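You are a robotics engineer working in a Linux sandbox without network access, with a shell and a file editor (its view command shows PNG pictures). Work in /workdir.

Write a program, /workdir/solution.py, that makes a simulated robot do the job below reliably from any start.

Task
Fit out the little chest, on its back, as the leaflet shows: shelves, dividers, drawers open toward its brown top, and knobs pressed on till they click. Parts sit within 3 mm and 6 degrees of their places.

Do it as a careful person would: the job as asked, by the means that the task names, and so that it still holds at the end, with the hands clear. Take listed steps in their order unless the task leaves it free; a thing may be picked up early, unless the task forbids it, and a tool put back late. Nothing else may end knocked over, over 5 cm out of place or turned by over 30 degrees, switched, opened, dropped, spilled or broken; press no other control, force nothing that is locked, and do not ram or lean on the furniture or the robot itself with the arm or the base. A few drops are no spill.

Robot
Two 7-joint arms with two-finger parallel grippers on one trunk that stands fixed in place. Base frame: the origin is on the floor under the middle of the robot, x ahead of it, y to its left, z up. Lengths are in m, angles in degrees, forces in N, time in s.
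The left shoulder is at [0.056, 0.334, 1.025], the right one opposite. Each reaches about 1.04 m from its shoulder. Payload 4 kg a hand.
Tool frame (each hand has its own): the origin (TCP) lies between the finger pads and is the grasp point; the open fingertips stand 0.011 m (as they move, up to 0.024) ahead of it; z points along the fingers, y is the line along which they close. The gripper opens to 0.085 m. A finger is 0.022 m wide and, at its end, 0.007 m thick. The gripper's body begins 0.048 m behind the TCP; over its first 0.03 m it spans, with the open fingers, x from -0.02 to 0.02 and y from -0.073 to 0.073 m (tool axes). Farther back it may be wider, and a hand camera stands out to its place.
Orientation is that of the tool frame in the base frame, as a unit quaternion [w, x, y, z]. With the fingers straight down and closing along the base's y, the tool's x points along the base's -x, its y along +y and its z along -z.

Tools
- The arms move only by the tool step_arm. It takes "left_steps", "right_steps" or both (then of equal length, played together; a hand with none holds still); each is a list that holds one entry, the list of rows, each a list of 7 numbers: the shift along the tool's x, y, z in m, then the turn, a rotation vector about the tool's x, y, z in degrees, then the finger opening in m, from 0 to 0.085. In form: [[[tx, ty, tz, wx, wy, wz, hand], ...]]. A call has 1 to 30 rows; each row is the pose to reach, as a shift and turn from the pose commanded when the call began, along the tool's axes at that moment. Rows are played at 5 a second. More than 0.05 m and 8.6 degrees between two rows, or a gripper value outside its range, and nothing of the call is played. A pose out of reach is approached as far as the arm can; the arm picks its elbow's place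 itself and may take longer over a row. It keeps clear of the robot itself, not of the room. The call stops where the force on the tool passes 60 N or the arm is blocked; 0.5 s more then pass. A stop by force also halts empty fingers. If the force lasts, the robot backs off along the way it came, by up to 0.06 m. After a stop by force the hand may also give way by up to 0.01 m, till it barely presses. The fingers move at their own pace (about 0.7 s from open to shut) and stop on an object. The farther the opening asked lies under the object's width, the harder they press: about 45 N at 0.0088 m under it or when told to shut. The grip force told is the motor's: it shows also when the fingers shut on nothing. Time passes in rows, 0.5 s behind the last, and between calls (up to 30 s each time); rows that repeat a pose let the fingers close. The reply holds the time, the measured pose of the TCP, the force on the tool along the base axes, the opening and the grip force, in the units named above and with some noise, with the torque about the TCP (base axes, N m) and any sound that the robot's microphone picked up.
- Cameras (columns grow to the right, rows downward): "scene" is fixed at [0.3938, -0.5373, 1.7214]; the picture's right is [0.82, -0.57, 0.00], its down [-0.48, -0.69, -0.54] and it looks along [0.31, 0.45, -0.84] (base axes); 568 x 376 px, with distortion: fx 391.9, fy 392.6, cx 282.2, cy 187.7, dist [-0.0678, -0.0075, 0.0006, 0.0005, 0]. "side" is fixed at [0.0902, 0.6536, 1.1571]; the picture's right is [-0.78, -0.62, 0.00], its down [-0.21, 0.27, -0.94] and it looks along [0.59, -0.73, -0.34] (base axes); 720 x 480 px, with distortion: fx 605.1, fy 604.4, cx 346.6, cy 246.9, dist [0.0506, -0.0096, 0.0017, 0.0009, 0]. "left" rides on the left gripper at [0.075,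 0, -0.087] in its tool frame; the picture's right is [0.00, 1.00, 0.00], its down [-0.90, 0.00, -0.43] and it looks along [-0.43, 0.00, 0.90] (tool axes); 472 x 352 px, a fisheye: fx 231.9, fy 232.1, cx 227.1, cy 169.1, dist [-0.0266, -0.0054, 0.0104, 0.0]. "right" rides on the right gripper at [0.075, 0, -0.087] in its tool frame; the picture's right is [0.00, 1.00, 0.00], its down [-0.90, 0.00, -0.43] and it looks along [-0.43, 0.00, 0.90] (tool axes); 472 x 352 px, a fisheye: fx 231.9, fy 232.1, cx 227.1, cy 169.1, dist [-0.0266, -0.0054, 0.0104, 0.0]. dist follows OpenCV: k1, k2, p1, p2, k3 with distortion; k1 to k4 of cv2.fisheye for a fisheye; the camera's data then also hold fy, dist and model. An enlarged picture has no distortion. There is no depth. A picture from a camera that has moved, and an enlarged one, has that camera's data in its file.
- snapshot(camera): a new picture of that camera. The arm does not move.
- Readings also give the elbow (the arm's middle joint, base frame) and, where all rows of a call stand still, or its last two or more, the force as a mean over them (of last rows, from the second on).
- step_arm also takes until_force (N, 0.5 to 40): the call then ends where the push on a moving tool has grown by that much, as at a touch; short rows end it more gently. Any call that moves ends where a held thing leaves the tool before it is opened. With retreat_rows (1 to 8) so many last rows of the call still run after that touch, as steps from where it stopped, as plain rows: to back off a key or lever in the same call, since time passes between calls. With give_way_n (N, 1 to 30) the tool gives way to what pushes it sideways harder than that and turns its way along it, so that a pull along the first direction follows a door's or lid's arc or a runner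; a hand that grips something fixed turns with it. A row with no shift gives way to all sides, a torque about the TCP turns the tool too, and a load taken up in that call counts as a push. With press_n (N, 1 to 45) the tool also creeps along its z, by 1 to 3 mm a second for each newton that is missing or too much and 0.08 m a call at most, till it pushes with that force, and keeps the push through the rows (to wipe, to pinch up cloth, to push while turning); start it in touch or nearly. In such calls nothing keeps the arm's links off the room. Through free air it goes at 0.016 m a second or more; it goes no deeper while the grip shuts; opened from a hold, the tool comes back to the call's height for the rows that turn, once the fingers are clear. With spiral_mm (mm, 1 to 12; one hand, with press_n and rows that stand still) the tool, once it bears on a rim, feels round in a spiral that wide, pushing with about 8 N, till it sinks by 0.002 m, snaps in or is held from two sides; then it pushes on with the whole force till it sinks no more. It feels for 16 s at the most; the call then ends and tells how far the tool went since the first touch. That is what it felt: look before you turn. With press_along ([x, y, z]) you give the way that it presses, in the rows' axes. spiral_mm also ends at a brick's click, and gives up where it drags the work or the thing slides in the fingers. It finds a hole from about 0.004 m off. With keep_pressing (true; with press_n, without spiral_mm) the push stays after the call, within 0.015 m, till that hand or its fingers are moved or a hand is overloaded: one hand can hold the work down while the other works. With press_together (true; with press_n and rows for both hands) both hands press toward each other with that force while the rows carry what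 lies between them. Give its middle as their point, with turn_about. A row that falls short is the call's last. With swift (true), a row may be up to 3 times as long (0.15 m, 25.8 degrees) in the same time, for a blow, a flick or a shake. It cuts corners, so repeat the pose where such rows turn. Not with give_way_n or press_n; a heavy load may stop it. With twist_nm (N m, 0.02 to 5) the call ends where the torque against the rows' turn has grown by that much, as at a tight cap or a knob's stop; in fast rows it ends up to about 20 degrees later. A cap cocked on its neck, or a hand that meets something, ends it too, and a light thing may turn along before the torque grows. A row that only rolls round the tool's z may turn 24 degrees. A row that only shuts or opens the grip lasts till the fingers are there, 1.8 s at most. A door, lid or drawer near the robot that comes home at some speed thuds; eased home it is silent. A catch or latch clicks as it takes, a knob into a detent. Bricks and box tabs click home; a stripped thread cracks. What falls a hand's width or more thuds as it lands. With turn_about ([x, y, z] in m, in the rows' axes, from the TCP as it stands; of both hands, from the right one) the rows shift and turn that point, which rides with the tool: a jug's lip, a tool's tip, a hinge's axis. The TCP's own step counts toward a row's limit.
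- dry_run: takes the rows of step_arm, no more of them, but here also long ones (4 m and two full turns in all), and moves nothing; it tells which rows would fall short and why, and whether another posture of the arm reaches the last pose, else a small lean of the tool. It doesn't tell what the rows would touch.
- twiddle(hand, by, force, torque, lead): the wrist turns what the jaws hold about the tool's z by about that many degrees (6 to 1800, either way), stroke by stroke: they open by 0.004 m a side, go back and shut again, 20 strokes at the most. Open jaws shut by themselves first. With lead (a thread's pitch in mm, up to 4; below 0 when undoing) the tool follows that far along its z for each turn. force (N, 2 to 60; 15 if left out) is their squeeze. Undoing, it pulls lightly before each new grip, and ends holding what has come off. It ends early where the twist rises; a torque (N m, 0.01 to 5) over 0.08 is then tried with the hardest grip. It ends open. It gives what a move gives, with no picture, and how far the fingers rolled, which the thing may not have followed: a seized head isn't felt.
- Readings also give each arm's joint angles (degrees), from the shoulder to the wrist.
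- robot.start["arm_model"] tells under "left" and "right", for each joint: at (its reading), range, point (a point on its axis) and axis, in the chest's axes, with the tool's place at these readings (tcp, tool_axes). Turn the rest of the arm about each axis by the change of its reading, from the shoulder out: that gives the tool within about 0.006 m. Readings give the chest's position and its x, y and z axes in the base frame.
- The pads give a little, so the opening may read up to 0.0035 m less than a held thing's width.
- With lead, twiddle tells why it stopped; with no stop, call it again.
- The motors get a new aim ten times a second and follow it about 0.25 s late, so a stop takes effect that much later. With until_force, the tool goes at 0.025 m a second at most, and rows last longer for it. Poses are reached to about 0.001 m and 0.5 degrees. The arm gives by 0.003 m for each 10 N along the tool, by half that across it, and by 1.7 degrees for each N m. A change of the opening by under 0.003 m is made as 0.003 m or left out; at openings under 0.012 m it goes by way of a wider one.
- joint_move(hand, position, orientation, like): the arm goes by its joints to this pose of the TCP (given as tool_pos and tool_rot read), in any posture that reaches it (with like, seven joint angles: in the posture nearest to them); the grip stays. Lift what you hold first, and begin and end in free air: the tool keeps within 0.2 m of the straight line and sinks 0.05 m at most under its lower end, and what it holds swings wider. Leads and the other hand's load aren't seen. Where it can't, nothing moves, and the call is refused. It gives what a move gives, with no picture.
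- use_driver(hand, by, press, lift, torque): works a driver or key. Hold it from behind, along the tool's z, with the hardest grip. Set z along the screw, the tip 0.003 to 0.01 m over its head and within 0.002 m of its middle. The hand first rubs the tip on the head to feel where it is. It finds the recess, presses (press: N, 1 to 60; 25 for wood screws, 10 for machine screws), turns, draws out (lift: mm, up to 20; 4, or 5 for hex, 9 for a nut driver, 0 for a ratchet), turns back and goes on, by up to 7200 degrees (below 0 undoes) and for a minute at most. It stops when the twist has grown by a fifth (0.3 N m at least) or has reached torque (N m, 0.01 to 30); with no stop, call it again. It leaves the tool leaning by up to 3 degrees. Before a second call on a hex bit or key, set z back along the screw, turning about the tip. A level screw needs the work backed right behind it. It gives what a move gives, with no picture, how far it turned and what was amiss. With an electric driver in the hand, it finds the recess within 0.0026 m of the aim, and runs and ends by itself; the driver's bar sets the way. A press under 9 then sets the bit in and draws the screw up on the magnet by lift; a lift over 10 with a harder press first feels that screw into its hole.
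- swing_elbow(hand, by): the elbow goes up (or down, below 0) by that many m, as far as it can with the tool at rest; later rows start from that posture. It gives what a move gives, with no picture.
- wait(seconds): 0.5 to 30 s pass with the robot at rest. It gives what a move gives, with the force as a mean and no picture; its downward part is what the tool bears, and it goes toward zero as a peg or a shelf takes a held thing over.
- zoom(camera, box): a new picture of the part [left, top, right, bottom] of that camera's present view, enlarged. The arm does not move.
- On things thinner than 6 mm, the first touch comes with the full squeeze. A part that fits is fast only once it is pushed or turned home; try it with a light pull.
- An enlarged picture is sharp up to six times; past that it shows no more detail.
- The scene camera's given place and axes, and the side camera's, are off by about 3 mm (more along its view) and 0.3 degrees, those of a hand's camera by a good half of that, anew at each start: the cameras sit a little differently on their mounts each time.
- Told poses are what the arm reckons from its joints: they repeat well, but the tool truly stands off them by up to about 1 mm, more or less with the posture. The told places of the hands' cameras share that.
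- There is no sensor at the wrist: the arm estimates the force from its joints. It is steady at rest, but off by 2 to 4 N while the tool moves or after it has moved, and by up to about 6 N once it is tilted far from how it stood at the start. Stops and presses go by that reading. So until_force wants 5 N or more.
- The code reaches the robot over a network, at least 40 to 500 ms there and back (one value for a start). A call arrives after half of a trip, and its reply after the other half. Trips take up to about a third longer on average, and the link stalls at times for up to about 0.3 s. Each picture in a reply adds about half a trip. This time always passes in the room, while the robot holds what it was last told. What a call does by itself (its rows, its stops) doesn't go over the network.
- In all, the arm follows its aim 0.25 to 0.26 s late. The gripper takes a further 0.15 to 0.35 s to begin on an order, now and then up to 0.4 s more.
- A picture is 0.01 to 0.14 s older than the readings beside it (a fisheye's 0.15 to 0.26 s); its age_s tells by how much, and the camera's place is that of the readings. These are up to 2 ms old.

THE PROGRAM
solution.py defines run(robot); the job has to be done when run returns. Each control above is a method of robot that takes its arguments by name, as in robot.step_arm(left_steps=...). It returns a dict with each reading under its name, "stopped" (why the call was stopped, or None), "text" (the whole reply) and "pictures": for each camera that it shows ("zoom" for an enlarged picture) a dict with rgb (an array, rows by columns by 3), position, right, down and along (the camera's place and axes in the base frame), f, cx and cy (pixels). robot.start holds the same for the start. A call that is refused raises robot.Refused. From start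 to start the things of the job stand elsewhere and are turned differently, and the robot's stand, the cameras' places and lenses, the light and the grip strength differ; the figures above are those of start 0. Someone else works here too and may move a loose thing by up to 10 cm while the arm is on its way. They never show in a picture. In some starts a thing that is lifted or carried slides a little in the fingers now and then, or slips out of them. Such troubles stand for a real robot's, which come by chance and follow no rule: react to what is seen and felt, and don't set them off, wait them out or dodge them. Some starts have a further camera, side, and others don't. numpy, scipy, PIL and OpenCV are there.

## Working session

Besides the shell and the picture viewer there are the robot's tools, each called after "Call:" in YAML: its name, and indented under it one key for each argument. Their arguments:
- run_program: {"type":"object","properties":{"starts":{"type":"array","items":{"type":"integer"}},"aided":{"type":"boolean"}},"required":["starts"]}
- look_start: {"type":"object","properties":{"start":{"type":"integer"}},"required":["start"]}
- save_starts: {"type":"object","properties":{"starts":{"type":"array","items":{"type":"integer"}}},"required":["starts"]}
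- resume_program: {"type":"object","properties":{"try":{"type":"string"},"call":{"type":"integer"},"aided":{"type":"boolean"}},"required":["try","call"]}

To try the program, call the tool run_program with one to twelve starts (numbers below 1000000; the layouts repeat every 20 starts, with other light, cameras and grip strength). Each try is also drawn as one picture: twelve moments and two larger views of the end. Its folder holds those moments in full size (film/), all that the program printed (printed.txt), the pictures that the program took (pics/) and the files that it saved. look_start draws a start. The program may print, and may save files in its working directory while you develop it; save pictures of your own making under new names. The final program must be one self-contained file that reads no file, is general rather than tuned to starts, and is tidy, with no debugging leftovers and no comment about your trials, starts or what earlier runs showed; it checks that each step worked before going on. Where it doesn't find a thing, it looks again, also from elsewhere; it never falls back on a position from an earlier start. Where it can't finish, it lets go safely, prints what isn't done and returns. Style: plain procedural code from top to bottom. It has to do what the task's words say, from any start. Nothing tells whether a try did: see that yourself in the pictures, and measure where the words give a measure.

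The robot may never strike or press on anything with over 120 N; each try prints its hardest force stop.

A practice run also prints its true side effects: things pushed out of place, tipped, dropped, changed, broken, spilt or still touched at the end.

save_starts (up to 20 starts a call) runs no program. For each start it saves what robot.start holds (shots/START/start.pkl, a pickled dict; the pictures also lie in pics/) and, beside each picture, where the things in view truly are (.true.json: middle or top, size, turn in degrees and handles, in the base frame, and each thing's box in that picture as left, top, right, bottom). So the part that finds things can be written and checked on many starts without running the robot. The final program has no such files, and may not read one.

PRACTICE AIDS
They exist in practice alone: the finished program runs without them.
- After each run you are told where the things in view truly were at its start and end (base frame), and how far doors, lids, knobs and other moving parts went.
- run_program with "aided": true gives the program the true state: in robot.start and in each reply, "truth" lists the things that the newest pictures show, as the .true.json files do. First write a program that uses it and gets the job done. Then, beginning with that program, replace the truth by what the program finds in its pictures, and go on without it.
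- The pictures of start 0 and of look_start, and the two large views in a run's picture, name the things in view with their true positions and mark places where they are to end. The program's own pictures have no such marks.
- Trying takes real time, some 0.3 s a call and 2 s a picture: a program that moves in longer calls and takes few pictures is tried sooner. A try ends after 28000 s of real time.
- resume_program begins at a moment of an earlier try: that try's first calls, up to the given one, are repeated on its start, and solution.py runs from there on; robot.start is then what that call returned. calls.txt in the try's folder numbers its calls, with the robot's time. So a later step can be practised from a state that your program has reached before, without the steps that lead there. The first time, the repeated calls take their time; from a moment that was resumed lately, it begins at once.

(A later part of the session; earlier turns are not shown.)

```bash
cd /workdir && wc -l src/*.py && cat src/e_work.py
```

```text
  525 src/a_head.py
  351 src/b_vision.py
  231 src/c_find.py
  176 src/d_plan.py
  396 src/e_work.py
   45 src/z_debug.py
 1724 total


# ---------------------------------------------------------------- handling parts

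PECK = 0.003


def rested(part, pose):
    """The pose laid flat on the ground if it nearly is so, else None."""
    axis = np.abs(pose[2, :3]).argmax()
    flat = turned(pose, np.degrees(np.cross(pose[:3, axis] * np.sign(pose[2, axis]), Z)), pose[:3, 3])
    flat[2, 3] = ground(pose[None, :3, 3])[0] + part.half[axis]
    distance, angle = apart(pose, flat)
    return flat if distance < 0.004 and angle < 3 else None


def let_go(hand):
    """Open the fingers a little and lift them clear."""
    load, S.load[hand] = S.load[hand], None
    load.part.pose = tool(hand) @ load.hold
    grip(hand, min(load.width + SLACK, FULL_OPEN))
    rise(hand, 0.035)


def rise(hand, by):
    start = S.aim[hand]
    return play(hand, list(within_reach(hand, raised(start, np.r_[np.arange(0.004, by, 0.008), by, by]))))


def lost(hand):
    """Whether the load has slipped out; if so, it is taken to lie under the hand."""
    load = S.load[hand]
    if load and not holding(hand):
        S.load[hand] = None
        load.part.pose = frame((tool(hand) @ load.hold)[:3, 3])
        load.part.pose[2, 3] = ground(load.part.pose[None, :3, 3])[0] + load.part.half.min()
        log("LOST", load.part.name, pstr(load.part.pose))  #DBG
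    return S.load[hand] is None


def take(part, job):
    """Pick a part up; False if it isn't where it was or the fingers don't get it."""
    hand, part.pose = job.hand, job.source
    if not travel(hand, raised(part.pose @ job.gripping, 0.03), open_for(job.width), rest=2):
        return False
    view = picture(hand, corners(part, part.pose, 0.015))
    flat, spread = rested(part, part.pose), leeway(part, part.pose)
    if flat is not None:
        up = np.abs(flat[2, :3]) > 0.9
        spread = np.where(np.r_[up, ~up], (0.0004,) * 3 + (0.1,) * 3, spread)
    pose, backing = fit(part.looks, part.pose, [view], spread, chest_boxes(S.chest) + loose_boxes(part), flat, (0.003, 0.002, 0.001, 0.0006))
    log("take", part.name, "backing %.2f" % backing, "moved", dstr(part.pose, pose), "flat", flat is not None)  #DBG
    if backing < 0.45:
        return False
    part.pose, goal = pose, pose @ job.gripping
    move(hand, raised(goal, 0.018))
    move(hand, goal, step=0.005, rest=1, until_force=10)
    miss = difference(goal, tool(hand))[:3]
    if np.linalg.norm(miss) < 0.003:
        grip(hand, 0)
        S.load[hand] = SimpleNamespace(part=part, hold=shifted(inverse(job.carrying), -miss * (1, 0, 1)), width=job.width)
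        if holding(hand):
            part.handled = True
            if part.kind == "board":
                part.looks = board_shape(part.half)
            rise(hand, 0.016)
            return not lost(hand)
        S.load[hand] = None
        grip(hand, open_for(job.width))
    rise(hand, 0.03)
    return False


def held_pose(hand, views):
    """The load's pose in the pictures, also where it has slid in the fingers, and its edges' support."""
    load = S.load[hand]
    expected = views[0].fix @ tool(hand) @ load.hold
    closing, blockers = np.abs(load.hold[1, :3]), in_sight_line(hand)
    spread = np.r_[0.0015 - 0.0012 * closing, 0.15 + closing]
    pose, backing = fit(load.part.looks, expected, views, spread, blockers)
    if backing < 0.6:
        spread = np.r_[0.005 - 0.0045 * closing, 0.5 + 7 * closing]
        slid = fit(load.part.looks, home_in(load.part.looks, expected, views, spread), views, spread, blockers, expected)
        if slid[1] > backing + 0.05:
            pose, backing = slid
    log("   hold", load.part.name, "backing %.2f" % backing, dstr(expected, pose))  #DBG
    return pose, backing


def set_down(hand, place):
    """Stand the load on the mat."""
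    load = S.load[hand]
    if travel(hand, raised(place @ inverse(load.hold), 0.02), rest=2):
        pose, backing = held_pose(hand, [picture(hand, corners(load.part, tool(hand) @ load.hold, 0.012))])
        if backing > 0.45:
            load.hold = inverse(tool(hand)) @ pose
        move(hand, raised(place @ inverse(load.hold), 0.008))
        move(hand, raised(place @ inverse(load.hold), -0.001), step=0.003, rest=1, touching=True, until_force=8)
    if not lost(hand):
        let_go(hand)
        load.part.pose = squared(load.part, load.part.pose)


def put_aside(hand):
    """Stand a load that wouldn't go in on the mat, upright if it can be."""
    load = S.load[hand]
    places = resting_places(load.part)
    cost = taking_cost(hand, load.part, places, inverse(load.hold)[None], np.array([load.width]))[:, 0]
    set_down(hand, places[(np.minimum(cost, 1000) + 10 * (1 - places[:, 2, 2])).argmin()])


# ---------------------------------------------------------------- fitting parts in

def in_sight_line(hand, but=None):
    """What may hide things while the hand works at the chest."""
    return chest_boxes(S.chest) + loose_boxes(but) + hand_at(tool(hand), S.reading[hand + "_grip_width"])


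def aligned(view, blockers):
    """The picture, with its camera's place corrected by the chest's edges."""
    spread = (0.001, 0.001, 0.0007, 0.05, 0.05, 0.15)
    chest, backing = fit(S.chest_looks, S.chest, [view], spread, blockers, reaches=(0.0025, 0.0015, 0.001, 0.0006))
    log("   chest", view.hand, "backing %.2f" % backing, dstr(S.chest, chest))  #DBG
    if backing > 0.35:
        view.fix = S.chest @ inverse(chest)
    return view


def both_views(hand, points):
    """Pictures of the points from the working hand and, with the whole chest, from the other."""
    stand_by(other(hand), watch_pose(other(hand)))
    load = S.load[hand]
    blockers = in_sight_line(hand) + (part_boxes(load.part, tool(hand) @ load.hold) if load else [])
    rim = carry(S.chest, grid((-OUTER[0], OUTER[0]), (-OUTER[1], OUTER[1]), [0]))
    return [aligned(picture(hand, points), blockers), aligned(picture(other(hand), np.r_[points, rim]), blockers)]


def host(seat):
    """The drawer whose peg a knob's seat is on."""
    return min((part for part in S.parts if part.kind == "drawer" and part.placed), key=lambda part: apart(part.pose, seat.pose)[0])


def sight(hand, seat, goal):
    """Look at the load and its seat. Returns the tool's pose that would seat it and the load's pose, or None twice."""
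    load = S.load[hand]
    part = load.part
    opening = corners(part, raised(goal, entry_height(part)), 0.0)[::2]
    views = both_views(hand, np.r_[corners(part, tool(hand) @ load.hold, 0.008), ball(opening.mean(0), 0.06), opening])
    pose, backing = held_pose(hand, views)
    if backing < 0.4:
        return None, None
    if part.kind == "knob":
        drawer = host(seat)
        drawer.pose, backing = fit(drawer.looks, drawer.pose, views, (0.001, 0.001, 0.001, 0.5, 0.5, 0.5),
                                   in_sight_line(hand, drawer) + part_boxes(part, pose))
        seat.pose = drawer.pose @ frame(KNOB_SEAT * Z)
        log("   host", drawer.name, "backing %.2f" % backing, np.round((seat.pose[:3, 3] - goal[:3, 3]) * 1000, 1))  #DBG
        goal = frame(seat.pose[:3, 3], goal[:3, :3])
    load.hold = inverse(views[0].fix @ tool(hand)) @ pose
    return inverse(views[0].fix) @ goal @ inverse(load.hold), pose


def feel_in(hand, seated, height, slack):
    """Tap round the estimate till the load sinks into an opening that lies so high over its seat and leaves that slack
    along the load's x and y. Returns the tool's pose that seats it from there, or None."""
    load = S.load[hand]
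    place, lever = seated @ load.hold, np.radians(load.part.half[1::-1]) * (load.part.kind != "knob")
    errors = np.random.default_rng(2).normal(size=(700, 3)) * (0.0008, 0.0008, 0.25)

    def chance(tries):
        off = np.abs(tries[:, None] - errors)
        return (0.5 + 0.5 * np.tanh((slack - off[..., :2] - off[..., 2:] * lever) / 0.0003)).prod(-1)

    belief, offset, chances = np.ones(len(errors)), np.zeros(3), chance(errors)
    for _ in range(10):
        aim = place @ frame((*offset[:2], 0), about(Z, offset[2])) @ inverse(load.hold)
        above = raised(aim, height + 0.003)
        back = raised(S.aim[hand], max(above[2, 3] - S.aim[hand][2, 3], 0))
        rows = straight(S.aim[hand], back) + straight(back, above, 0.007) + list(raised(aim, height + np.array([0.003, 0, -PECK, -PECK])))
        play(hand, rows, touching=True)
        if lost(hand):
            return None
        reached = difference(place, tool(hand) @ load.hold)
        log("   peck", np.round(offset * (1000, 1000, 1), 2), "reached", np.round(reached * ((1000,) * 3 + (1,) * 3) - (0, 0, 1000 * (height - PECK), 0, 0, 0), 2))  #DBG
        if reached[2] < height - 0.55 * PECK:
            return aim
        belief *= 1 - 0.85 * chance(reached[None, [0, 1, 5]])[0]
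        offset = errors[(chances @ belief).argmax()]
    return None


def sink(hand, goal, force=12, step=0.005):
    """Lower the tool to the goal or till it bears; tells how far above the goal it is."""
    move(hand, goal, step=step, rest=1, touching=True, until_force=force)
    return tool(hand)[2, 3] - goal[2, 3]


def press_till_click(hand, seated):
    """Push down ever harder till the knob clicks."""
    for force in (16, 26, 36):
        sink(hand, raised(seated, -0.0005 * force), force, 0.0015)
        if "snap" in S.reading["text"] or "click" in S.reading["text"]:
            return True
    return False


def slide_in(hand, seat, goal):
    """Bring the load from above its seat down to where the fingers can let it go; False if it doesn't get there."""
    load = S.load[hand]
    part, entry = load.part, entry_height(load.part)
    seated, _ = sight(hand, seat, goal)
    if seated is not None:
        slack = {"shelf": (0.0015, 0.0004), "divider": (0.0007, 1), "knob": (0.0011, 0.0011)}.get(part.name, (0.0008, 0.0008))
        seated = feel_in(hand, seated, entry, slack)
    if seated is None:
        return False
    if part.kind == "knob":
        part.clicked = press_till_click(hand, seated)
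        return True
    if sink(hand, raised(seated, entry - 0.012)) > 0.003 or lost(hand):
        return False
    centred, pose = sight(hand, seat, goal)
    log("   inside", pose is not None and dstr(goal, pose))  #DBG
    if pose is None or corners(part, inverse(goal) @ pose)[::2, 2].max() + part.half[2] > entry - 0.005:
        return False
    if part.name == "divider":
        if sink(hand, raised(seated, SLOT + 0.003)) > 0.002 or lost(hand):
            return False
        seated = feel_in(hand, seated, SLOT, (1, 0.0004))
        if seated is None:
            return False
    if part.kind == "drawer":
        seated = shifted(centred, 0.0006 * S.chest[:3, 1])
    spare = min(spare_height(part, seated[None], np.array([load.width]))[0], 0.03)
    return sink(hand, raised(seated, spare or -0.001)) < (0.004 if part.name == "divider" else 0.02)


def best_fit(part, poses, views, blockers):
    """The best of the fits that start from the poses, or None if the part shows at none."""
    fits = [fit(part.looks, pose, views, (0.001, 0.001, 0.002, 0.5, 0.5, 0.5), blockers) for pose in poses]
    pose, backing = max(fits, key=lambda found: found[1])
    log("   best", part.name, np.round([b for _, b in fits], 2))  #DBG
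    return pose if backing > 0.45 else None


def leanings(pose):
    """The poses that a divider can take in its shallow slot."""
    return turned(pose, np.multiply.outer(np.arange(-8, 9, 2), pose[:3, 0]), pose[:3, 3] - (DIVIDER[2] - SLOT) / 2 * Z)


def reach_in(part, poses, by):
    """Take shut fingers to just above the handiest of the poses, from which they are to push the part by a vector."""
    room = np.minimum(*(clearance(T, np.zeros(len(T)), obstacles(part)) for T in (poses, shifted(poses, by))))
    cost = np.array([strain(hand, raised(poses, 0.02)) + 300 * (0.008 - room) + apart(poses, S.aim[hand])[0] for hand in HANDS])
    h, k = np.unravel_index(cost.argmin(), cost.shape)
    return (HANDS[h], poses[k]) if travel(HANDS[h], raised(poses[k], 0.02), 0) else (None, None)


def push_home(part, seat):
    """Press a part down onto its seat with shut fingers."""
    spot = carry(part.pose, np.array([(0.016 * (part.kind == "drawer"), 0, part.half[2])]))[0]
    angles = grid(np.arange(0, 360, 15), TILTS[:-1])
    R = about(Z, angles[:, 0]) @ DOWN @ about(Y, angles[:, 1])
    lowest = R[:, :, 2] * fingertip(0) - R[:, :, 0] * 0.011 * np.sign(np.round(R[:, 2, :1], 3))
    by = (seat.pose[2, 3] - part.pose[2, 3]) * Z
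    hand, pose = reach_in(part, frame(spot - lowest, R), by)
    if hand:
        move(hand, raised(pose, 0.006))
        if part.kind == "knob":
            part.clicked = press_till_click(hand, shifted(pose, by))
        else:
            sink(hand, shifted(pose, by - 0.006 * Z), 15, 0.003)
        rise(hand, 0.04)
        grip(hand, 0.04, False)
    return hand


def straighten(seat):
    """See that the dividers beside a drawer's seat stand upright, and push back those that lean over it."""
    middle = seat.pose[:3, 3] - DRAWER_SEAT * Z
    for place in S.seats:
        offset = difference(frame(middle, S.chest[:3, :3]), place.pose)
        if place.name != "divider" or abs(offset[0]) > 0.01 or abs(offset[1]) > 0.05:
            continue
        divider, push = place.part, np.sign(offset[1]) * S.chest[:3, 1]
        for _ in range(3):
            view = look(side_hands(middle), middle, 0.09, 0.22)
            blockers = chest_boxes(S.chest) + loose_boxes(divider)
            pose = view and best_fit(divider, leanings(place.pose), [aligned(view, blockers)], blockers)
            lean = 0.007 if pose is None else dot(place.pose[:3, 3] - pose[:3, 3], push) - divider.half[2] * dot(pose[:3, 2], push)
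            log("lean", "%.1f" % (1000 * lean), "found", float(pose is not None))  #DBG
            if lean < 0.001:
                break
            R = about(push, np.array(TILTS[1:-2]))[:, None] @ S.chest[:3, :3] @ about(Z, np.array([-90, 90])) @ DOWN
            tip = place.pose[:3, 3] + (divider.half[2] - 0.008) * Z - 0.026 * push
            hand, start = reach_in(divider, frame(tip - R[..., 2] * fingertip(0), R).reshape(-1, 4, 4), 0.013 * push)
            if hand:
                if sink(hand, start, 8) < 0.003:
                    move(hand, shifted(start, 0.013 * push), step=0.002, rest=1, touching=True, until_force=8)
                    move(hand, shifted(start, 0.007 * push), step=0.003)
                rise(hand, 0.04)


def see_home(hand, seat, part):
    """Check that a part that was let go sits in its seat, and press it down if it stands proud; False if it isn't there."""
    goal = frame(seat.pose[:3, 3], level(part.pose)[:3, :3])
    for _ in range(3):
        views = both_views(hand, np.r_[corners(part, part.pose, 0.008), ball(goal[:3, 3] + part.half[2] * Z, 0.07)])
        poses = raised(goal, np.arange(0, max(part.pose[2, 3] - goal[2, 3], 0) + 0.005, 0.004))
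        pose = best_fit(part, np.r_[poses, leanings(goal)] if part.name == "divider" else poses, views, in_sight_line(hand, part))
        if pose is None:
            return False
        log("   seated?", part.name, dstr(goal, pose))  #DBG
        part.pose = pose
        if pose[2, 3] - goal[2, 3] < 0.002 and (part.kind != "knob" or part.clicked):
            break
        hand = push_home(part, seat) or hand
    seat.part, part.placed = part, True
    return True


def fit_in(hand, seat, goal):
    """Put the load into its seat and see that it sits there; False if it doesn't."""
    part = S.load[hand].part
    for _ in range(2):
        hover = raised(goal @ inverse(S.load[hand].hold), entry_height(part) + HOVER)
        arrived = travel(hand, hover, rest=2)
        if lost(hand) or not arrived:
            return False
        if slide_in(hand, seat, goal):
            let_go(hand)
            return see_home(hand, seat, part)
        rise(hand, max(hover[2, 3] - S.aim[hand][2, 3], 0.005))
        if lost(hand):
            return False
    return False


# ---------------------------------------------------------------- the job

def next_part(name):
    """A loose part of that name, after more looks round the bench if none is known; None if none shows."""
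    for _ in range(4):
        known = [part for part in S.parts if part.name == name and not part.placed and part.pose is not None]
        if known:
            return min(known, key=lambda part: part.tries + part.pose[0, 3] + part.pose[1, 3])
        S.rounds += 2
        take_stock([view for hand in HANDS for k in (0, 1) if (view := look_over(hand, S.rounds + k))], [name])
    return None


def fill_one(name):
    """Fit one more part of that name into a free seat; False if that fails time and again."""
    seats, cleared = [seat for seat in S.seats if seat.name == name and seat.part is None], False
    for _ in range(8):
        part = next_part(name)
        if part is None:
            return False
        if part.kind == "drawer" and not cleared:
            straighten(seats[0])
            cleared = True
        job = inspect(part) and plan(part, seats)
        log_job(part, job)  #DBG
        if not job or not take(part, job):
            part.tries += 1
        elif job.seat is None:
            set_down(job.hand, job.target)
        elif fit_in(job.hand, job.seat, job.target):
            return True
        else:
            cleared = False
            if S.load[job.hand]:
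                put_aside(job.hand)
    return False


def run(robot):
    wake(robot)
    S.chest_looks, S.rounds = chest_shape(), 0
    views = find_chest()
    if views is None:
        print("Not done: the chest wasn't found.")
        return
    log("chest", pstr(S.chest), "arm", np.round(S.arm_error["left"] * 1000, 2), [dstr(np.eye(4), S.mount_error[h]) for h in HANDS])  #DBG
    S.seats = leaflet()
    S.parts = [new_part(seat.name) for seat in S.seats]
    take_stock(views, dict.fromkeys(part.name for part in S.parts))
    for part in S.parts: log("stock", part.name, pstr(part.pose))  #DBG
    for name in [seat.name for seat in S.seats]:
        if not fill_one(name):
            break
        log("DONE", name)  #DBG
    for hand in HANDS:
        stand_by(hand, rest_pose(hand))
    missing = [seat.name for seat in S.seats if seat.part is None]
    print("Not done: " + ", ".join(missing) if missing else "The chest is fitted out.")
```

```bash
cd /workdir && cat src/a_head.py
```

```text
"""Fit out the little chest as its leaflet shows: shelves, dividers, drawers, knobs.

Poses are 4 x 4 matrices in the base frame, lengths are in m, angles in degrees.
The chest's frame lies in the middle of its rim, x toward the brown top, z up.
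A part's frame lies in its middle, z up as it sits in the chest; a drawer is open toward its +y.
"""
from functools import lru_cache
from itertools import product
from types import SimpleNamespace

import cv2
import numpy as np
from scipy.optimize import least_squares
from scipy.spatial.transform import Rotation

X, Y, Z = np.eye(3)
HANDS = ("left", "right")

# The arms and hands.
UPPER_ARM, FOREARM, WRIST, STRETCH = 0.4208, 0.3144, 0.3095, 0.718
FULL_OPEN = 0.085
DOWN = np.diag([-1.0, 1.0, -1.0])

# The chest (half sizes) and the surfaces under it, from its rim.
INNER, OUTER, GROOVE_END, GROOVE, DEPTH, SLOT = (0.0705, 0.081), (0.0815, 0.092), 0.086, 0.0034, 0.050, 0.006
MAT_Z, TABLE_Z = -0.0615, -0.0705
MAT = ((-0.162, -0.42), (0.17, 0.42))
BENCH = ((-0.19, -0.60), (0.35, 0.50))
NOMINAL_RIM, RACK = 0.83, 0.010

# The parts, and the leaflet's steps: kind, colour, size, place in the chest.
PLATE, WALL, PEG_RADIUS, PEG_HEIGHT = 0.0102, 0.004, 0.003, 0.008
HEAD_RADIUS, HEAD_HEIGHT, DOME, STEM_RADIUS = 0.009, 0.009, 0.0024, 0.0073
SHELF, DIVIDER, KNOB = (0.169, 0.006, 0.050), (0.042, 0.006, 0.056), (0.018, 0.018, 0.018)
SHELF_PLACES = [(0.0245, 0.0), (-0.0245, 0.0)]
DIVIDER_PLACES = [(0.049, -0.028), (0.049, 0.028), (0.0, 0.0)]
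DRAWER_DEPTH, DRAWER_HEIGHT, DRAWER_SEAT, KNOB_SEAT = 0.0415, 0.060, -0.0194, 0.0393
DRAWERS = [("red", 0.0485, (0.049, 0.056)), ("yellow", 0.0485, (0.049, 0.0)), ("blue", 0.0485, (0.049, -0.056)),
           ("green", 0.0765, (0.0, 0.042)), ("pink", 0.0765, (0.0, -0.042)), ("purple", 0.1587, (-0.049, 0.0))]

S = SimpleNamespace()


# ---------------------------------------------------------------- geometry

def unit(v):
    return v / np.maximum(np.linalg.norm(v, axis=-1, keepdims=True), 1e-12)


def dot(a, b):
    return (a * b).sum(-1)


def turn(vector):
    """Rotation matrices for rotation vectors in degrees."""
    vector = np.asarray(vector, float)
    return Rotation.from_rotvec(vector.reshape(-1, 3), degrees=True).as_matrix().reshape(vector.shape + (3,))


def turn_of(R):
    """Rotation vectors in degrees for rotation matrices."""
    return Rotation.from_matrix(R.reshape(-1, 3, 3)).as_rotvec(degrees=True).reshape(R.shape[:-1])


def about(axis, angles):
    return turn(np.multiply.outer(angles, axis))


def frame(position=(0, 0, 0), R=np.eye(3)):
    position = np.asarray(position, float)
    T = np.zeros(np.broadcast_shapes(position.shape[:-1], R.shape[:-2]) + (4, 4))
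    T[..., :3, :3], T[..., :3, 3], T[..., 3, 3] = R, position, 1
    return T


def inverse(T):
    R = np.swapaxes(T[..., :3, :3], -1, -2)
    return frame(-(R @ T[..., :3, 3:])[..., 0], R)


def carry(T, points):
    """Points given in the frame T, in the frame that T is given in."""
    return points @ np.swapaxes(T[..., :3, :3], -1, -2) + T[..., None, :3, 3]


def shifted(T, by):
    return frame(T[..., :3, 3] + by, T[..., :3, :3])


def level(T):
    """The pose with the tilt taken out."""
    return frame(T[:3, 3], about(Z, np.degrees(np.arctan2(T[1, 0], T[0, 0]))))


def raised(T, by):
    return shifted(T, np.multiply.outer(by, Z))


def turned(T, vector, centre):
    R = turn(vector)
    return frame(centre + (R @ (T[..., :3, 3] - centre)[..., None])[..., 0], R @ T[..., :3, :3])


def apart(A, B):
    """Distance and angle between poses."""
    trace = (A[..., :3, :3] * B[..., :3, :3]).sum((-1, -2))
    return np.linalg.norm(A[..., :3, 3] - B[..., :3, 3], axis=-1), np.degrees(np.arccos(np.clip((trace - 1) / 2, -1, 1)))


def between(A, B, share):
    share = np.asarray(share, float)[..., None]
    R = turn(share * turn_of(B[:3, :3] @ A[:3, :3].T)) @ A[:3, :3]
    return frame(A[:3, 3] + share * (B[:3, 3] - A[:3, 3]), R)


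def grid(*ranges):
    return np.stack(np.meshgrid(*ranges, indexing="ij"), -1).reshape(-1, len(ranges))


def box(low, high, T=np.eye(4)):
    """A box as its pose and half sizes."""
    low, high = np.array(low, float), np.array(high, float)
    return T @ frame((low + high) / 2), np.abs(high - low) / 2


def skin(boxes, spacing):
    """Points on the surface of boxes."""
    points = []
    for T, half in boxes:
        inside = grid(*[np.linspace(-h, h, int(np.ceil(2 * h / spacing)) + 1) for h in half])
        points.append(carry(T, inside[(np.abs(inside) > half - 1e-9).any(1)]))
    return np.concatenate(points)


def gap(points, boxes, most=0.05):
    """The least distance of each cloud of points (..., n, 3) from the boxes, negative inside."""
    least = np.full(points.shape[:-2], most)
    if not points.size:
        return least
    low, high = points.min(-2), points.max(-2)
    for T, half in boxes:
        reach = np.abs(T[:3, :3]) @ half + most
        near = ((low < T[:3, 3] + reach) & (high > T[:3, 3] - reach)).all(-1)
        if near.any():
            out = np.abs((points[near] - T[:3, 3]) @ T[:3, :3]) - half
            distance = np.sqrt((np.maximum(out, 0) ** 2).sum(-1)) + np.minimum(out.max(-1), 0)
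            least[near] = np.minimum(least[near], distance.min(-1))
    return least


def hidden(eye, points, boxes, grow=0.0):
    """Which points the boxes hide from the eye."""
    covered = np.zeros(points.shape[:-1], bool)
    for T, half in boxes:
        start, ray = (eye - T[:3, 3]) @ T[:3, :3], (points - eye) @ T[:3, :3]
        ray = np.where(np.abs(ray) < 1e-9, 1e-9, ray)
        a, b = (-half - grow - start) / ray, (half + grow - start) / ray
        enter, leave = np.minimum(a, b).max(-1), np.maximum(a, b).min(-1)
        covered |= (enter < leave) & (enter > 0) & (enter < 0.99)
    return covered


# ---------------------------------------------------------------- what stands in the way

def fingertip(opening):
    """How far the fingertips stand ahead of the TCP."""
    return np.sqrt(0.05715 ** 2 - (opening / 2 - 0.0054) ** 2) - 0.0325


def finger_boxes(opening):
    tip, inner = fingertip(opening), opening / 2
    return [box((-0.011, side * inner, tip - 0.038), (0.011, side * (inner + thick), tip - short))
            for side in (-1, 1) for thick, short in ((0.0075, 0), (0.014, 0.014))]


def body_boxes(opening):
    tip, inner = fingertip(opening), opening / 2
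    boxes = [box((-0.02, -0.04, -0.08), (0.02, 0.04, -0.048)),
             box((-0.04, -0.042, -0.16), (0.04, 0.042, -0.08)),
             box((-0.057, -0.02, -0.122), (-0.04, 0.02, -0.082)),
             box((0.04, -0.047, -0.166), (0.08, 0.047, -0.136))]
    for side in (-1, 1):
        boxes.append(box((-0.02, side * (inner + 0.002), tip - 0.058), (0.02, side * min(inner + 0.033, 0.073), tip - 0.038)))
        boxes.append(box((-0.02, side * 0.005, -0.08), (0.02, side * min(inner + 0.058, 0.073), tip - 0.058)))
    return boxes


def hand_at(pose, opening):
    return [(pose @ T, half) for T, half in finger_boxes(opening) + body_boxes(opening)]


@lru_cache(None)
def hand_points(opening):
    """Points on the hand, its camera and the wrist, in the tool's frame."""
    camera = box((0.066, -0.016, -0.116), (0.099, 0.016, -0.08))
    wrist = box((-0.04, -0.04, -0.35), (0.04, 0.04, -0.19))
    return np.concatenate([skin(finger_boxes(opening), 0.012), skin(body_boxes(opening) + [camera], 0.04),
                           skin([wrist], 0.08)])


def chest_boxes(T):
    """The chest's walls, back, brown top and feet, and the battens that hold it."""
    boxes = [box((-OUTER[0], -OUTER[1], MAT_Z), (OUTER[0], OUTER[1], -DEPTH), T),
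             box((OUTER[0], -0.098, MAT_Z), (OUTER[0] + 0.007, 0.098, 0.002), T),
             box((-0.096, -0.052, MAT_Z), (0.102, 0.052, MAT_Z + 0.012), T),
             box((-0.05, -0.106, MAT_Z), (0.05, 0.106, MAT_Z + 0.012), T)]
    for side in (-1, 1):
        boxes.append(box((side * INNER[0], -OUTER[1], MAT_Z), (side * OUTER[0], OUTER[1], 0), T))
        boxes.append(box((-OUTER[0], side * INNER[1], MAT_Z), (OUTER[0], side * OUTER[1], 0), T))
        boxes.append(box((-0.104, side * 0.06, MAT_Z), (-OUTER[0], side * 0.084, -0.004), T))
    return boxes


def ground_boxes():
    return [box(MAT[0] + (TABLE_Z,), MAT[1] + (MAT_Z,), S.bench), box((-0.18, -0.62, -0.2), (0.6, 1.0, TABLE_Z), S.bench)]


def room_boxes():
    """The leaflet, the oven, the crockery and the wall round the bench."""
    easel = S.bench @ frame((0.183, 0, TABLE_Z), about(Y, 33))
    return [box((0, -0.12, 0), (0.15, 0.345, 0.32), easel),
            box((0.33, -0.48, TABLE_Z), (0.7, -0.11, 0.19), S.bench),
            box((0.23, 0.335, TABLE_Z), (0.7, 0.9, 0.03), S.bench),
            box((-1.0, -0.9, -0.8), (1.0, -0.615, 1.0), S.bench)]


def part_boxes(part, pose):
    boxes = [(pose, part.half)]
    if part.kind == "knob":
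        boxes = [(pose @ frame(R=R), part.half * (1, 0.42, 1)) for R in about(Z, np.arange(0, 180, 45))]
    if part.kind == "drawer":
        top = part.half[2]
        boxes.append(box((-PEG_RADIUS, -PEG_RADIUS, top), (PEG_RADIUS, PEG_RADIUS, top + PEG_HEIGHT), pose))
    return boxes


def loose_boxes(but=None):
    held = [load.part for load in S.load.values() if load]
    return [b for part in S.parts if part.pose is not None and part is not but and not any(part is h for h in held)
            for b in part_boxes(part, part.pose)]


def obstacles(but=None):
    """Everything that stands on the bench, without the bench itself."""
    if S.chest is None:
        return []
    return chest_boxes(S.chest) + room_boxes() + S.racks + loose_boxes(but)


# ---------------------------------------------------------------- the arms

def posture(hand, T):
    """Stretch, forearm direction and wrist angles of the arm at tool poses, with the elbow up."""
    arm = T[..., :3, 3] - WRIST * T[..., :3, 2] - S.shoulder[hand]
    stretch = np.linalg.norm(arm, axis=-1)
    way = unit(arm)
    up = unit(Z - way * way[..., 2:])
    along = np.minimum((stretch ** 2 + UPPER_ARM ** 2 - FOREARM ** 2) / (2 * stretch), UPPER_ARM)
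    height = np.sqrt(np.maximum(UPPER_ARM ** 2 - along ** 2, 0))
    forearm = unit(arm - way * along[..., None] - up * height[..., None])
    across = np.cross(way, up)
    bend = np.degrees(np.arccos(np.clip(dot(forearm, T[..., :3, 2]), -1, 1)))
    twist = np.degrees(np.arctan2(dot(across, T[..., :3, 2]), dot(np.cross(forearm, across), T[..., :3, 2])))
    roll = np.degrees(np.arctan2(dot(forearm, T[..., :3, 1]), dot(forearm, T[..., :3, 0])))
    return SimpleNamespace(stretch=stretch, forearm=forearm, bend=bend, twist=twist, roll=roll)


def strain(hand, T):
    """How awkward tool poses are for the arm; infinite where it can't take them."""
    arm = posture(hand, T)
    lean = np.degrees(np.arccos(np.clip(-T[..., 2, 2], -1, 1)))
    possible = ((arm.stretch > 0.3) & (arm.stretch < STRETCH) & (arm.bend > 22) & (arm.bend < 111)
                & (np.abs(arm.twist) < 100) & (np.abs(arm.roll) < 152) & (lean < 72))
    cost = (lean / 35) ** 2 + (arm.roll / 150) ** 4 + np.maximum(arm.stretch - 0.69, 0) * 20 + np.maximum(40 - arm.bend, 0) / 20
    return np.where(possible, cost, np.inf)


def within_reach(hand, poses):
    """The poses, with the tool leaning outward where the arm is too short for them."""
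    for _ in range(4):
        excess = np.maximum(posture(hand, poses).stretch - STRETCH - 0.002, 0)
        axis = unit(np.cross(poses[..., :3, 2], poses[..., :3, 3] - S.shoulder[hand]))
        poses = turned(poses, axis * np.degrees(excess / WRIST)[..., None], poses[..., :3, 3])
    return poses


def tool(hand):
    w, x, y, z = S.reading[hand + "_tool_rot"]
    return frame(S.arm_error[hand] + S.reading[hand + "_tool_pos"], Rotation.from_quat([x, y, z, w]).as_matrix())


def straight(start, goal, step=0.04, swing=7.5):
    distance, angle = apart(start, goal)
    count = int(max(distance / step, angle / swing)) + 1
    return list(between(start, goal, np.arange(1, count + 1) / count))


def sweep(hand, start, goal):
    """A dense way between two poses on which the wrist turns the way round that its joint allows."""
    share = np.linspace(0, 1, 80)[:, None]
    z = unit(start[:3, 2] + share * (goal[:3, 2] - start[:3, 2]))
    poses = frame(start[:3, 3] + share * (goal[:3, 3] - start[:3, 3]), np.stack([z, z, z], -1))
    forearm = posture(hand, poses).forearm
    first, last = posture(hand, start).roll, posture(hand, goal).roll
    roll = np.radians(first + share * (last - first))
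    outward = unit(forearm - z * dot(forearm, z)[:, None])
    x = outward * np.cos(roll) - np.cross(z, outward) * np.sin(roll)
    return frame(poses[:, :3, 3], np.stack([x, np.cross(z, x), z], -1))


def thinned(poses):
    """As few of the dense poses as the limits of a row allow."""
    kept = [poses[0]]
    for before, pose in zip(poses, poses[1:]):
        distance, angle = apart(kept[-1], pose)
        if (distance > 0.046 or angle > 8.0) and apart(kept[-1], before)[0] + apart(kept[-1], before)[1] > 1e-3:
            kept += straight(kept[-1], before, 0.047, 8.2)
    return kept[1:] + straight(kept[-1], poses[-1], 0.047, 8.2)


def play(hand, poses, opening=None, touching=False, **options):
    """Move the tool through the poses; False if the arm was stopped on the way."""
    if opening is not None:
        S.opening[hand] = float(np.clip(opening, 0, FULL_OPEN))
    for first in range(0, len(poses), 30):
        steps = inverse(S.aim[hand]) @ np.array(poses[first:first + 30])
        rows = np.c_[steps[:, :3, 3], turn_of(steps[:, :3, :3]), np.full(len(steps), S.opening[hand])]
        S.reading = S.robot.step_arm(**{hand + "_steps": [rows.tolist()]}, **options)
        aim = poses[first:first + 30][-1]
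        distance, angle = apart(aim, tool(hand))
        log_move(hand, aim, len(rows), touching, options)  #DBG
        if S.reading["stopped"]:
            S.aim[hand] = tool(hand)
            return False
        if touching:
            S.aim[hand] = aim
        else:
            S.aim[hand] = between(aim, tool(hand), 0.35 if distance < 0.0016 and angle < 0.8 else 1.0)
            if distance > 0.01 or angle > 5:
                return False
    return True


def move(hand, goal, opening=None, step=0.04, rest=0, **options):
    """Move the tool in a straight line and stay there for some rows."""
    return play(hand, straight(S.aim[hand], goal, step) + [goal] * rest, opening, **options)


def grip(hand, opening, touching=True):
    """Set the fingers' opening and tell the width that they reached."""
    play(hand, [S.aim[hand]], opening, touching)
    return S.reading[hand + "_grip_width"]


def route(hand, goal, opening):
    """Poses up, across and down to the goal, crossing just high enough to clear everything."""
    start, load = S.aim[hand], S.load[hand]
    points = hand_points(max(opening, S.reading[hand + "_grip_width"]))
    if load:
        points = np.concatenate([points, carry(load.hold, skin([(np.eye(4), load.part.half)], 0.02))])
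    boxes = obstacles() + (ground_boxes() if S.chest is not None else [])
    low = min(start[2, 3], goal[2, 3])
    best = None
    for height in low + np.arange(0, 0.22, 0.015):
        first, last = raised(start, max(height - start[2, 3], 0)), raised(goal, max(height - goal[2, 3], 0))
        across = within_reach(hand, sweep(hand, first, last))
        room = gap(carry(across[::3], points), boxes).min()
        if best is None or room > best[0] + 0.002:
            best = room, first, across, last
        if room > 0.016:
            break
    _, first, across, last = best
    up, down = (within_reach(hand, between(a, b, np.linspace(0, 1, 12))) for a, b in ((start, first), (last, goal)))
    rows = thinned(np.concatenate([[start], up])) if first[2, 3] > start[2, 3] else []
    rows += thinned(np.concatenate([rows[-1:] or [start], across]))
    if last[2, 3] > goal[2, 3]:
        rows += thinned(np.concatenate([rows[-1:], down]))
    return rows


def lift_elbow(hand):
    """Keep the elbow up, away from the wall and the trunk."""
    wrist = S.aim[hand][:3, 3] - WRIST * S.aim[hand][:3, 2]
    sideways = unit(np.cross(Z, wrist - S.shoulder[hand]))
    if abs(dot(np.array(S.reading[hand + "_elbow"]) - S.shoulder[hand], sideways)) > 0.09:
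        S.reading = S.robot.swing_elbow(hand=hand, by=0.1)
        log_move(hand, S.aim[hand], 0, False, {"swing": 1})  #DBG
        S.aim[hand] = tool(hand)


def other(hand):
    return HANDS[hand == "left"]


def side_of(hand):
    return 1 if hand == "left" else -1


def rest_pose(hand):
    """Where a hand is out of the other's way all over the bench."""
    return frame((0.33, side_of(hand) * 0.4, 0.97), about(Z, side_of(hand) * -60) @ DOWN)


def watch_pose(hand):
    """Where a hand's camera sees, between its open fingers, what the other hand does at the chest."""
    place = S.chest[:3, 3] + (-0.17, side_of(hand) * 0.31, 0.18)
    sight = unit(S.chest[:3, 3] + 0.03 * Z - place)
    y = unit(np.cross(Z, sight))
    z = about(y, 40) @ sight
    return frame(place, np.c_[np.cross(y, z), y, z])


def stand_by(hand, station):
    if apart(S.aim[hand], station)[0] > 0.02:
        lift_elbow(hand)
        rows = route(hand, station, FULL_OPEN)
        play(hand, rows + rows[-1:], FULL_OPEN)


def make_room(hand, goal):
    """Send the other arm to its own side if it is near the way."""
    side = -side_of(hand)
    own, theirs = (side * np.r_[poses[:, 1, 3], poses[:, 1, 3] - WRIST * poses[:, 1, 2]]
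                   for poses in (np.array([S.aim[hand], goal]), S.aim[other(hand)][None]))
    if theirs.min() - own.max() < 0.23:
        near = S.chest is not None and own.max() < side * S.chest[1, 3] + 0.08
        stand_by(other(hand), (watch_pose if near else rest_pose)(other(hand)))


def travel(hand, goal, opening=None, rest=1):
    """Take the tool to a pose in free air; False if it didn't get there."""
    make_room(hand, goal)
    for _ in range(3):
        lift_elbow(hand)
        rows = route(hand, goal, S.opening[hand] if opening is None else opening)
        if play(hand, rows + rows[-1:] * rest, opening):
            return True
        if S.load[hand] and not holding(hand):
            return False
    return False


def holding(hand):
    """Whether the fingers still have their load between them."""
    load = S.load[hand]
    return load is not None and abs(S.reading[hand + "_grip_width"] - load.width) < 0.004


def wake(robot):
    S.robot, S.reading = robot, robot.start
    S.arm_error = {hand: np.zeros(3) for hand in HANDS}
    S.aim = {hand: tool(hand) for hand in HANDS}
    S.opening = {hand: FULL_OPEN for hand in HANDS}
    S.load = {hand: None for hand in HANDS}
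    trunk = np.array(robot.start["chest position"])
    S.shoulder = {hand: trunk + robot.start["arm_model"][hand]["point"][1] for hand in HANDS}
    S.lens = {hand: robot.start["pictures"][hand] for hand in HANDS}
    S.mount = {hand: inverse(tool(hand)) @ told_camera(S.lens[hand]) for hand in HANDS}
    S.mount_error = {hand: np.eye(4) for hand in HANDS}
    S.chest, S.bench, S.parts, S.racks = None, None, [], []


# ---------------------------------------------------------------- taking pictures

def told_camera(picture):
    u, _, v = np.linalg.svd(np.array([picture["right"], picture["down"], picture["along"]]).T)
    return frame(picture["position"], u @ v)


def picture(hand, points):
    """An enlarged picture from a hand's camera that takes in the points."""
    lens = S.lens[hand]
    local = carry(inverse(tool(hand) @ S.mount[hand]), np.asarray(points))
    radius = np.maximum(np.hypot(local[:, 0], local[:, 1]), 1e-9)
    pixels = local[:, :2] * (lens["f"] * np.arctan2(radius, local[:, 2]) / radius)[:, None] + (lens["cx"], lens["cy"])
    rows, columns = lens["rgb"].shape[:2]
    limit = 0.72 * lens["f"]
    least, most = (max(lens["cx"] - limit, 0), 0), (min(lens["cx"] + limit, columns - 1), min(lens["cy"] + 0.62 * lens["f"], rows - 1))
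    low = np.clip(pixels.min(0), least, np.subtract(most, 60))
    high = np.clip(pixels.max(0), low + 60, most)
    shot = S.robot.zoom(camera=hand, box=[int(v) for v in (*low, *high)])["pictures"]["zoom"]
    view = SimpleNamespace(hand=hand, rgb=np.asarray(shot["rgb"]), told=told_camera(shot), f=shot["f"],
                           centre=np.array([shot["cx"], shot["cy"]]), opening=S.reading[hand + "_grip_width"],
                           fix=np.eye(4), maps={})
    log_view(view)  #DBG
    return view


def ball(centre, radius):
    return np.asarray(centre) + radius * unit(grid(*[(-1.0, 0.0, 1.0)] * 3))


def lookout(hands, point, distance, toward, roll):
    """A hand and its pose from which the camera sees the point from about one of the directions given."""
    angles = grid(np.arange(0, 360, 15), np.arange(-40, 61, 10), (-30, -15, 0, 15, 30))
    R = about(Z, angles[:, 0]) @ DOWN @ about(X, angles[:, 2]) @ about(Y, angles[:, 1])
    boxes = obstacles() + (ground_boxes() if S.chest is not None else [])
    best = None
    for hand in hands:
        sight = R @ S.mount[hand][:3, :3] @ unit(np.array([0, -0.25, 1]))
        poses = frame(point - distance * sight - R @ S.mount[hand][:3, 3], R)
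        wrist = posture(hand, poses).roll
        effort = np.maximum(np.abs(wrist - posture(hand, S.aim[hand]).roll) / 200, apart(poses, S.aim[hand])[0])
        askew = np.degrees(np.arccos(np.clip(-sight @ unit(np.atleast_2d(toward)).T, -1, 1))).min(1)
        cost = 0.3 * strain(hand, poses) + 1.5 * effort + (askew / 14) ** 2
        if roll is not None:
            cost += ((wrist - roll) / 25) ** 2
        order = np.argsort(cost)[:120]
        eyes = (poses[order] @ S.mount[hand])[:, :3, 3]
        walls = [b for b in boxes if gap(point[None], [b]) > 0.025]
        cost = cost[order] + 4 * np.array([hidden(eye, point, walls) for eye in eyes])
        cost[gap(carry(poses[order], hand_points(FULL_OPEN)), boxes) < 0.025] = np.inf
        if np.isfinite(cost.min()) and (best is None or cost.min() < best[0]):
            best = cost.min(), hand, poses[order[cost.argmin()]]
    return best and best[1:]


def look(hands, point, radius, distance, toward=Z, roll=None):
    """Go and take a picture of the point's surroundings; None if no hand can."""
    for scale in (1.0, 1.3, 1.7):
        found = lookout([hand for hand in hands if not S.load[hand]], point, distance * scale, toward, roll)
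        if found:
            travel(*found, opening=FULL_OPEN, rest=2)
            return picture(found[0], ball(point, radius))
    return None
```

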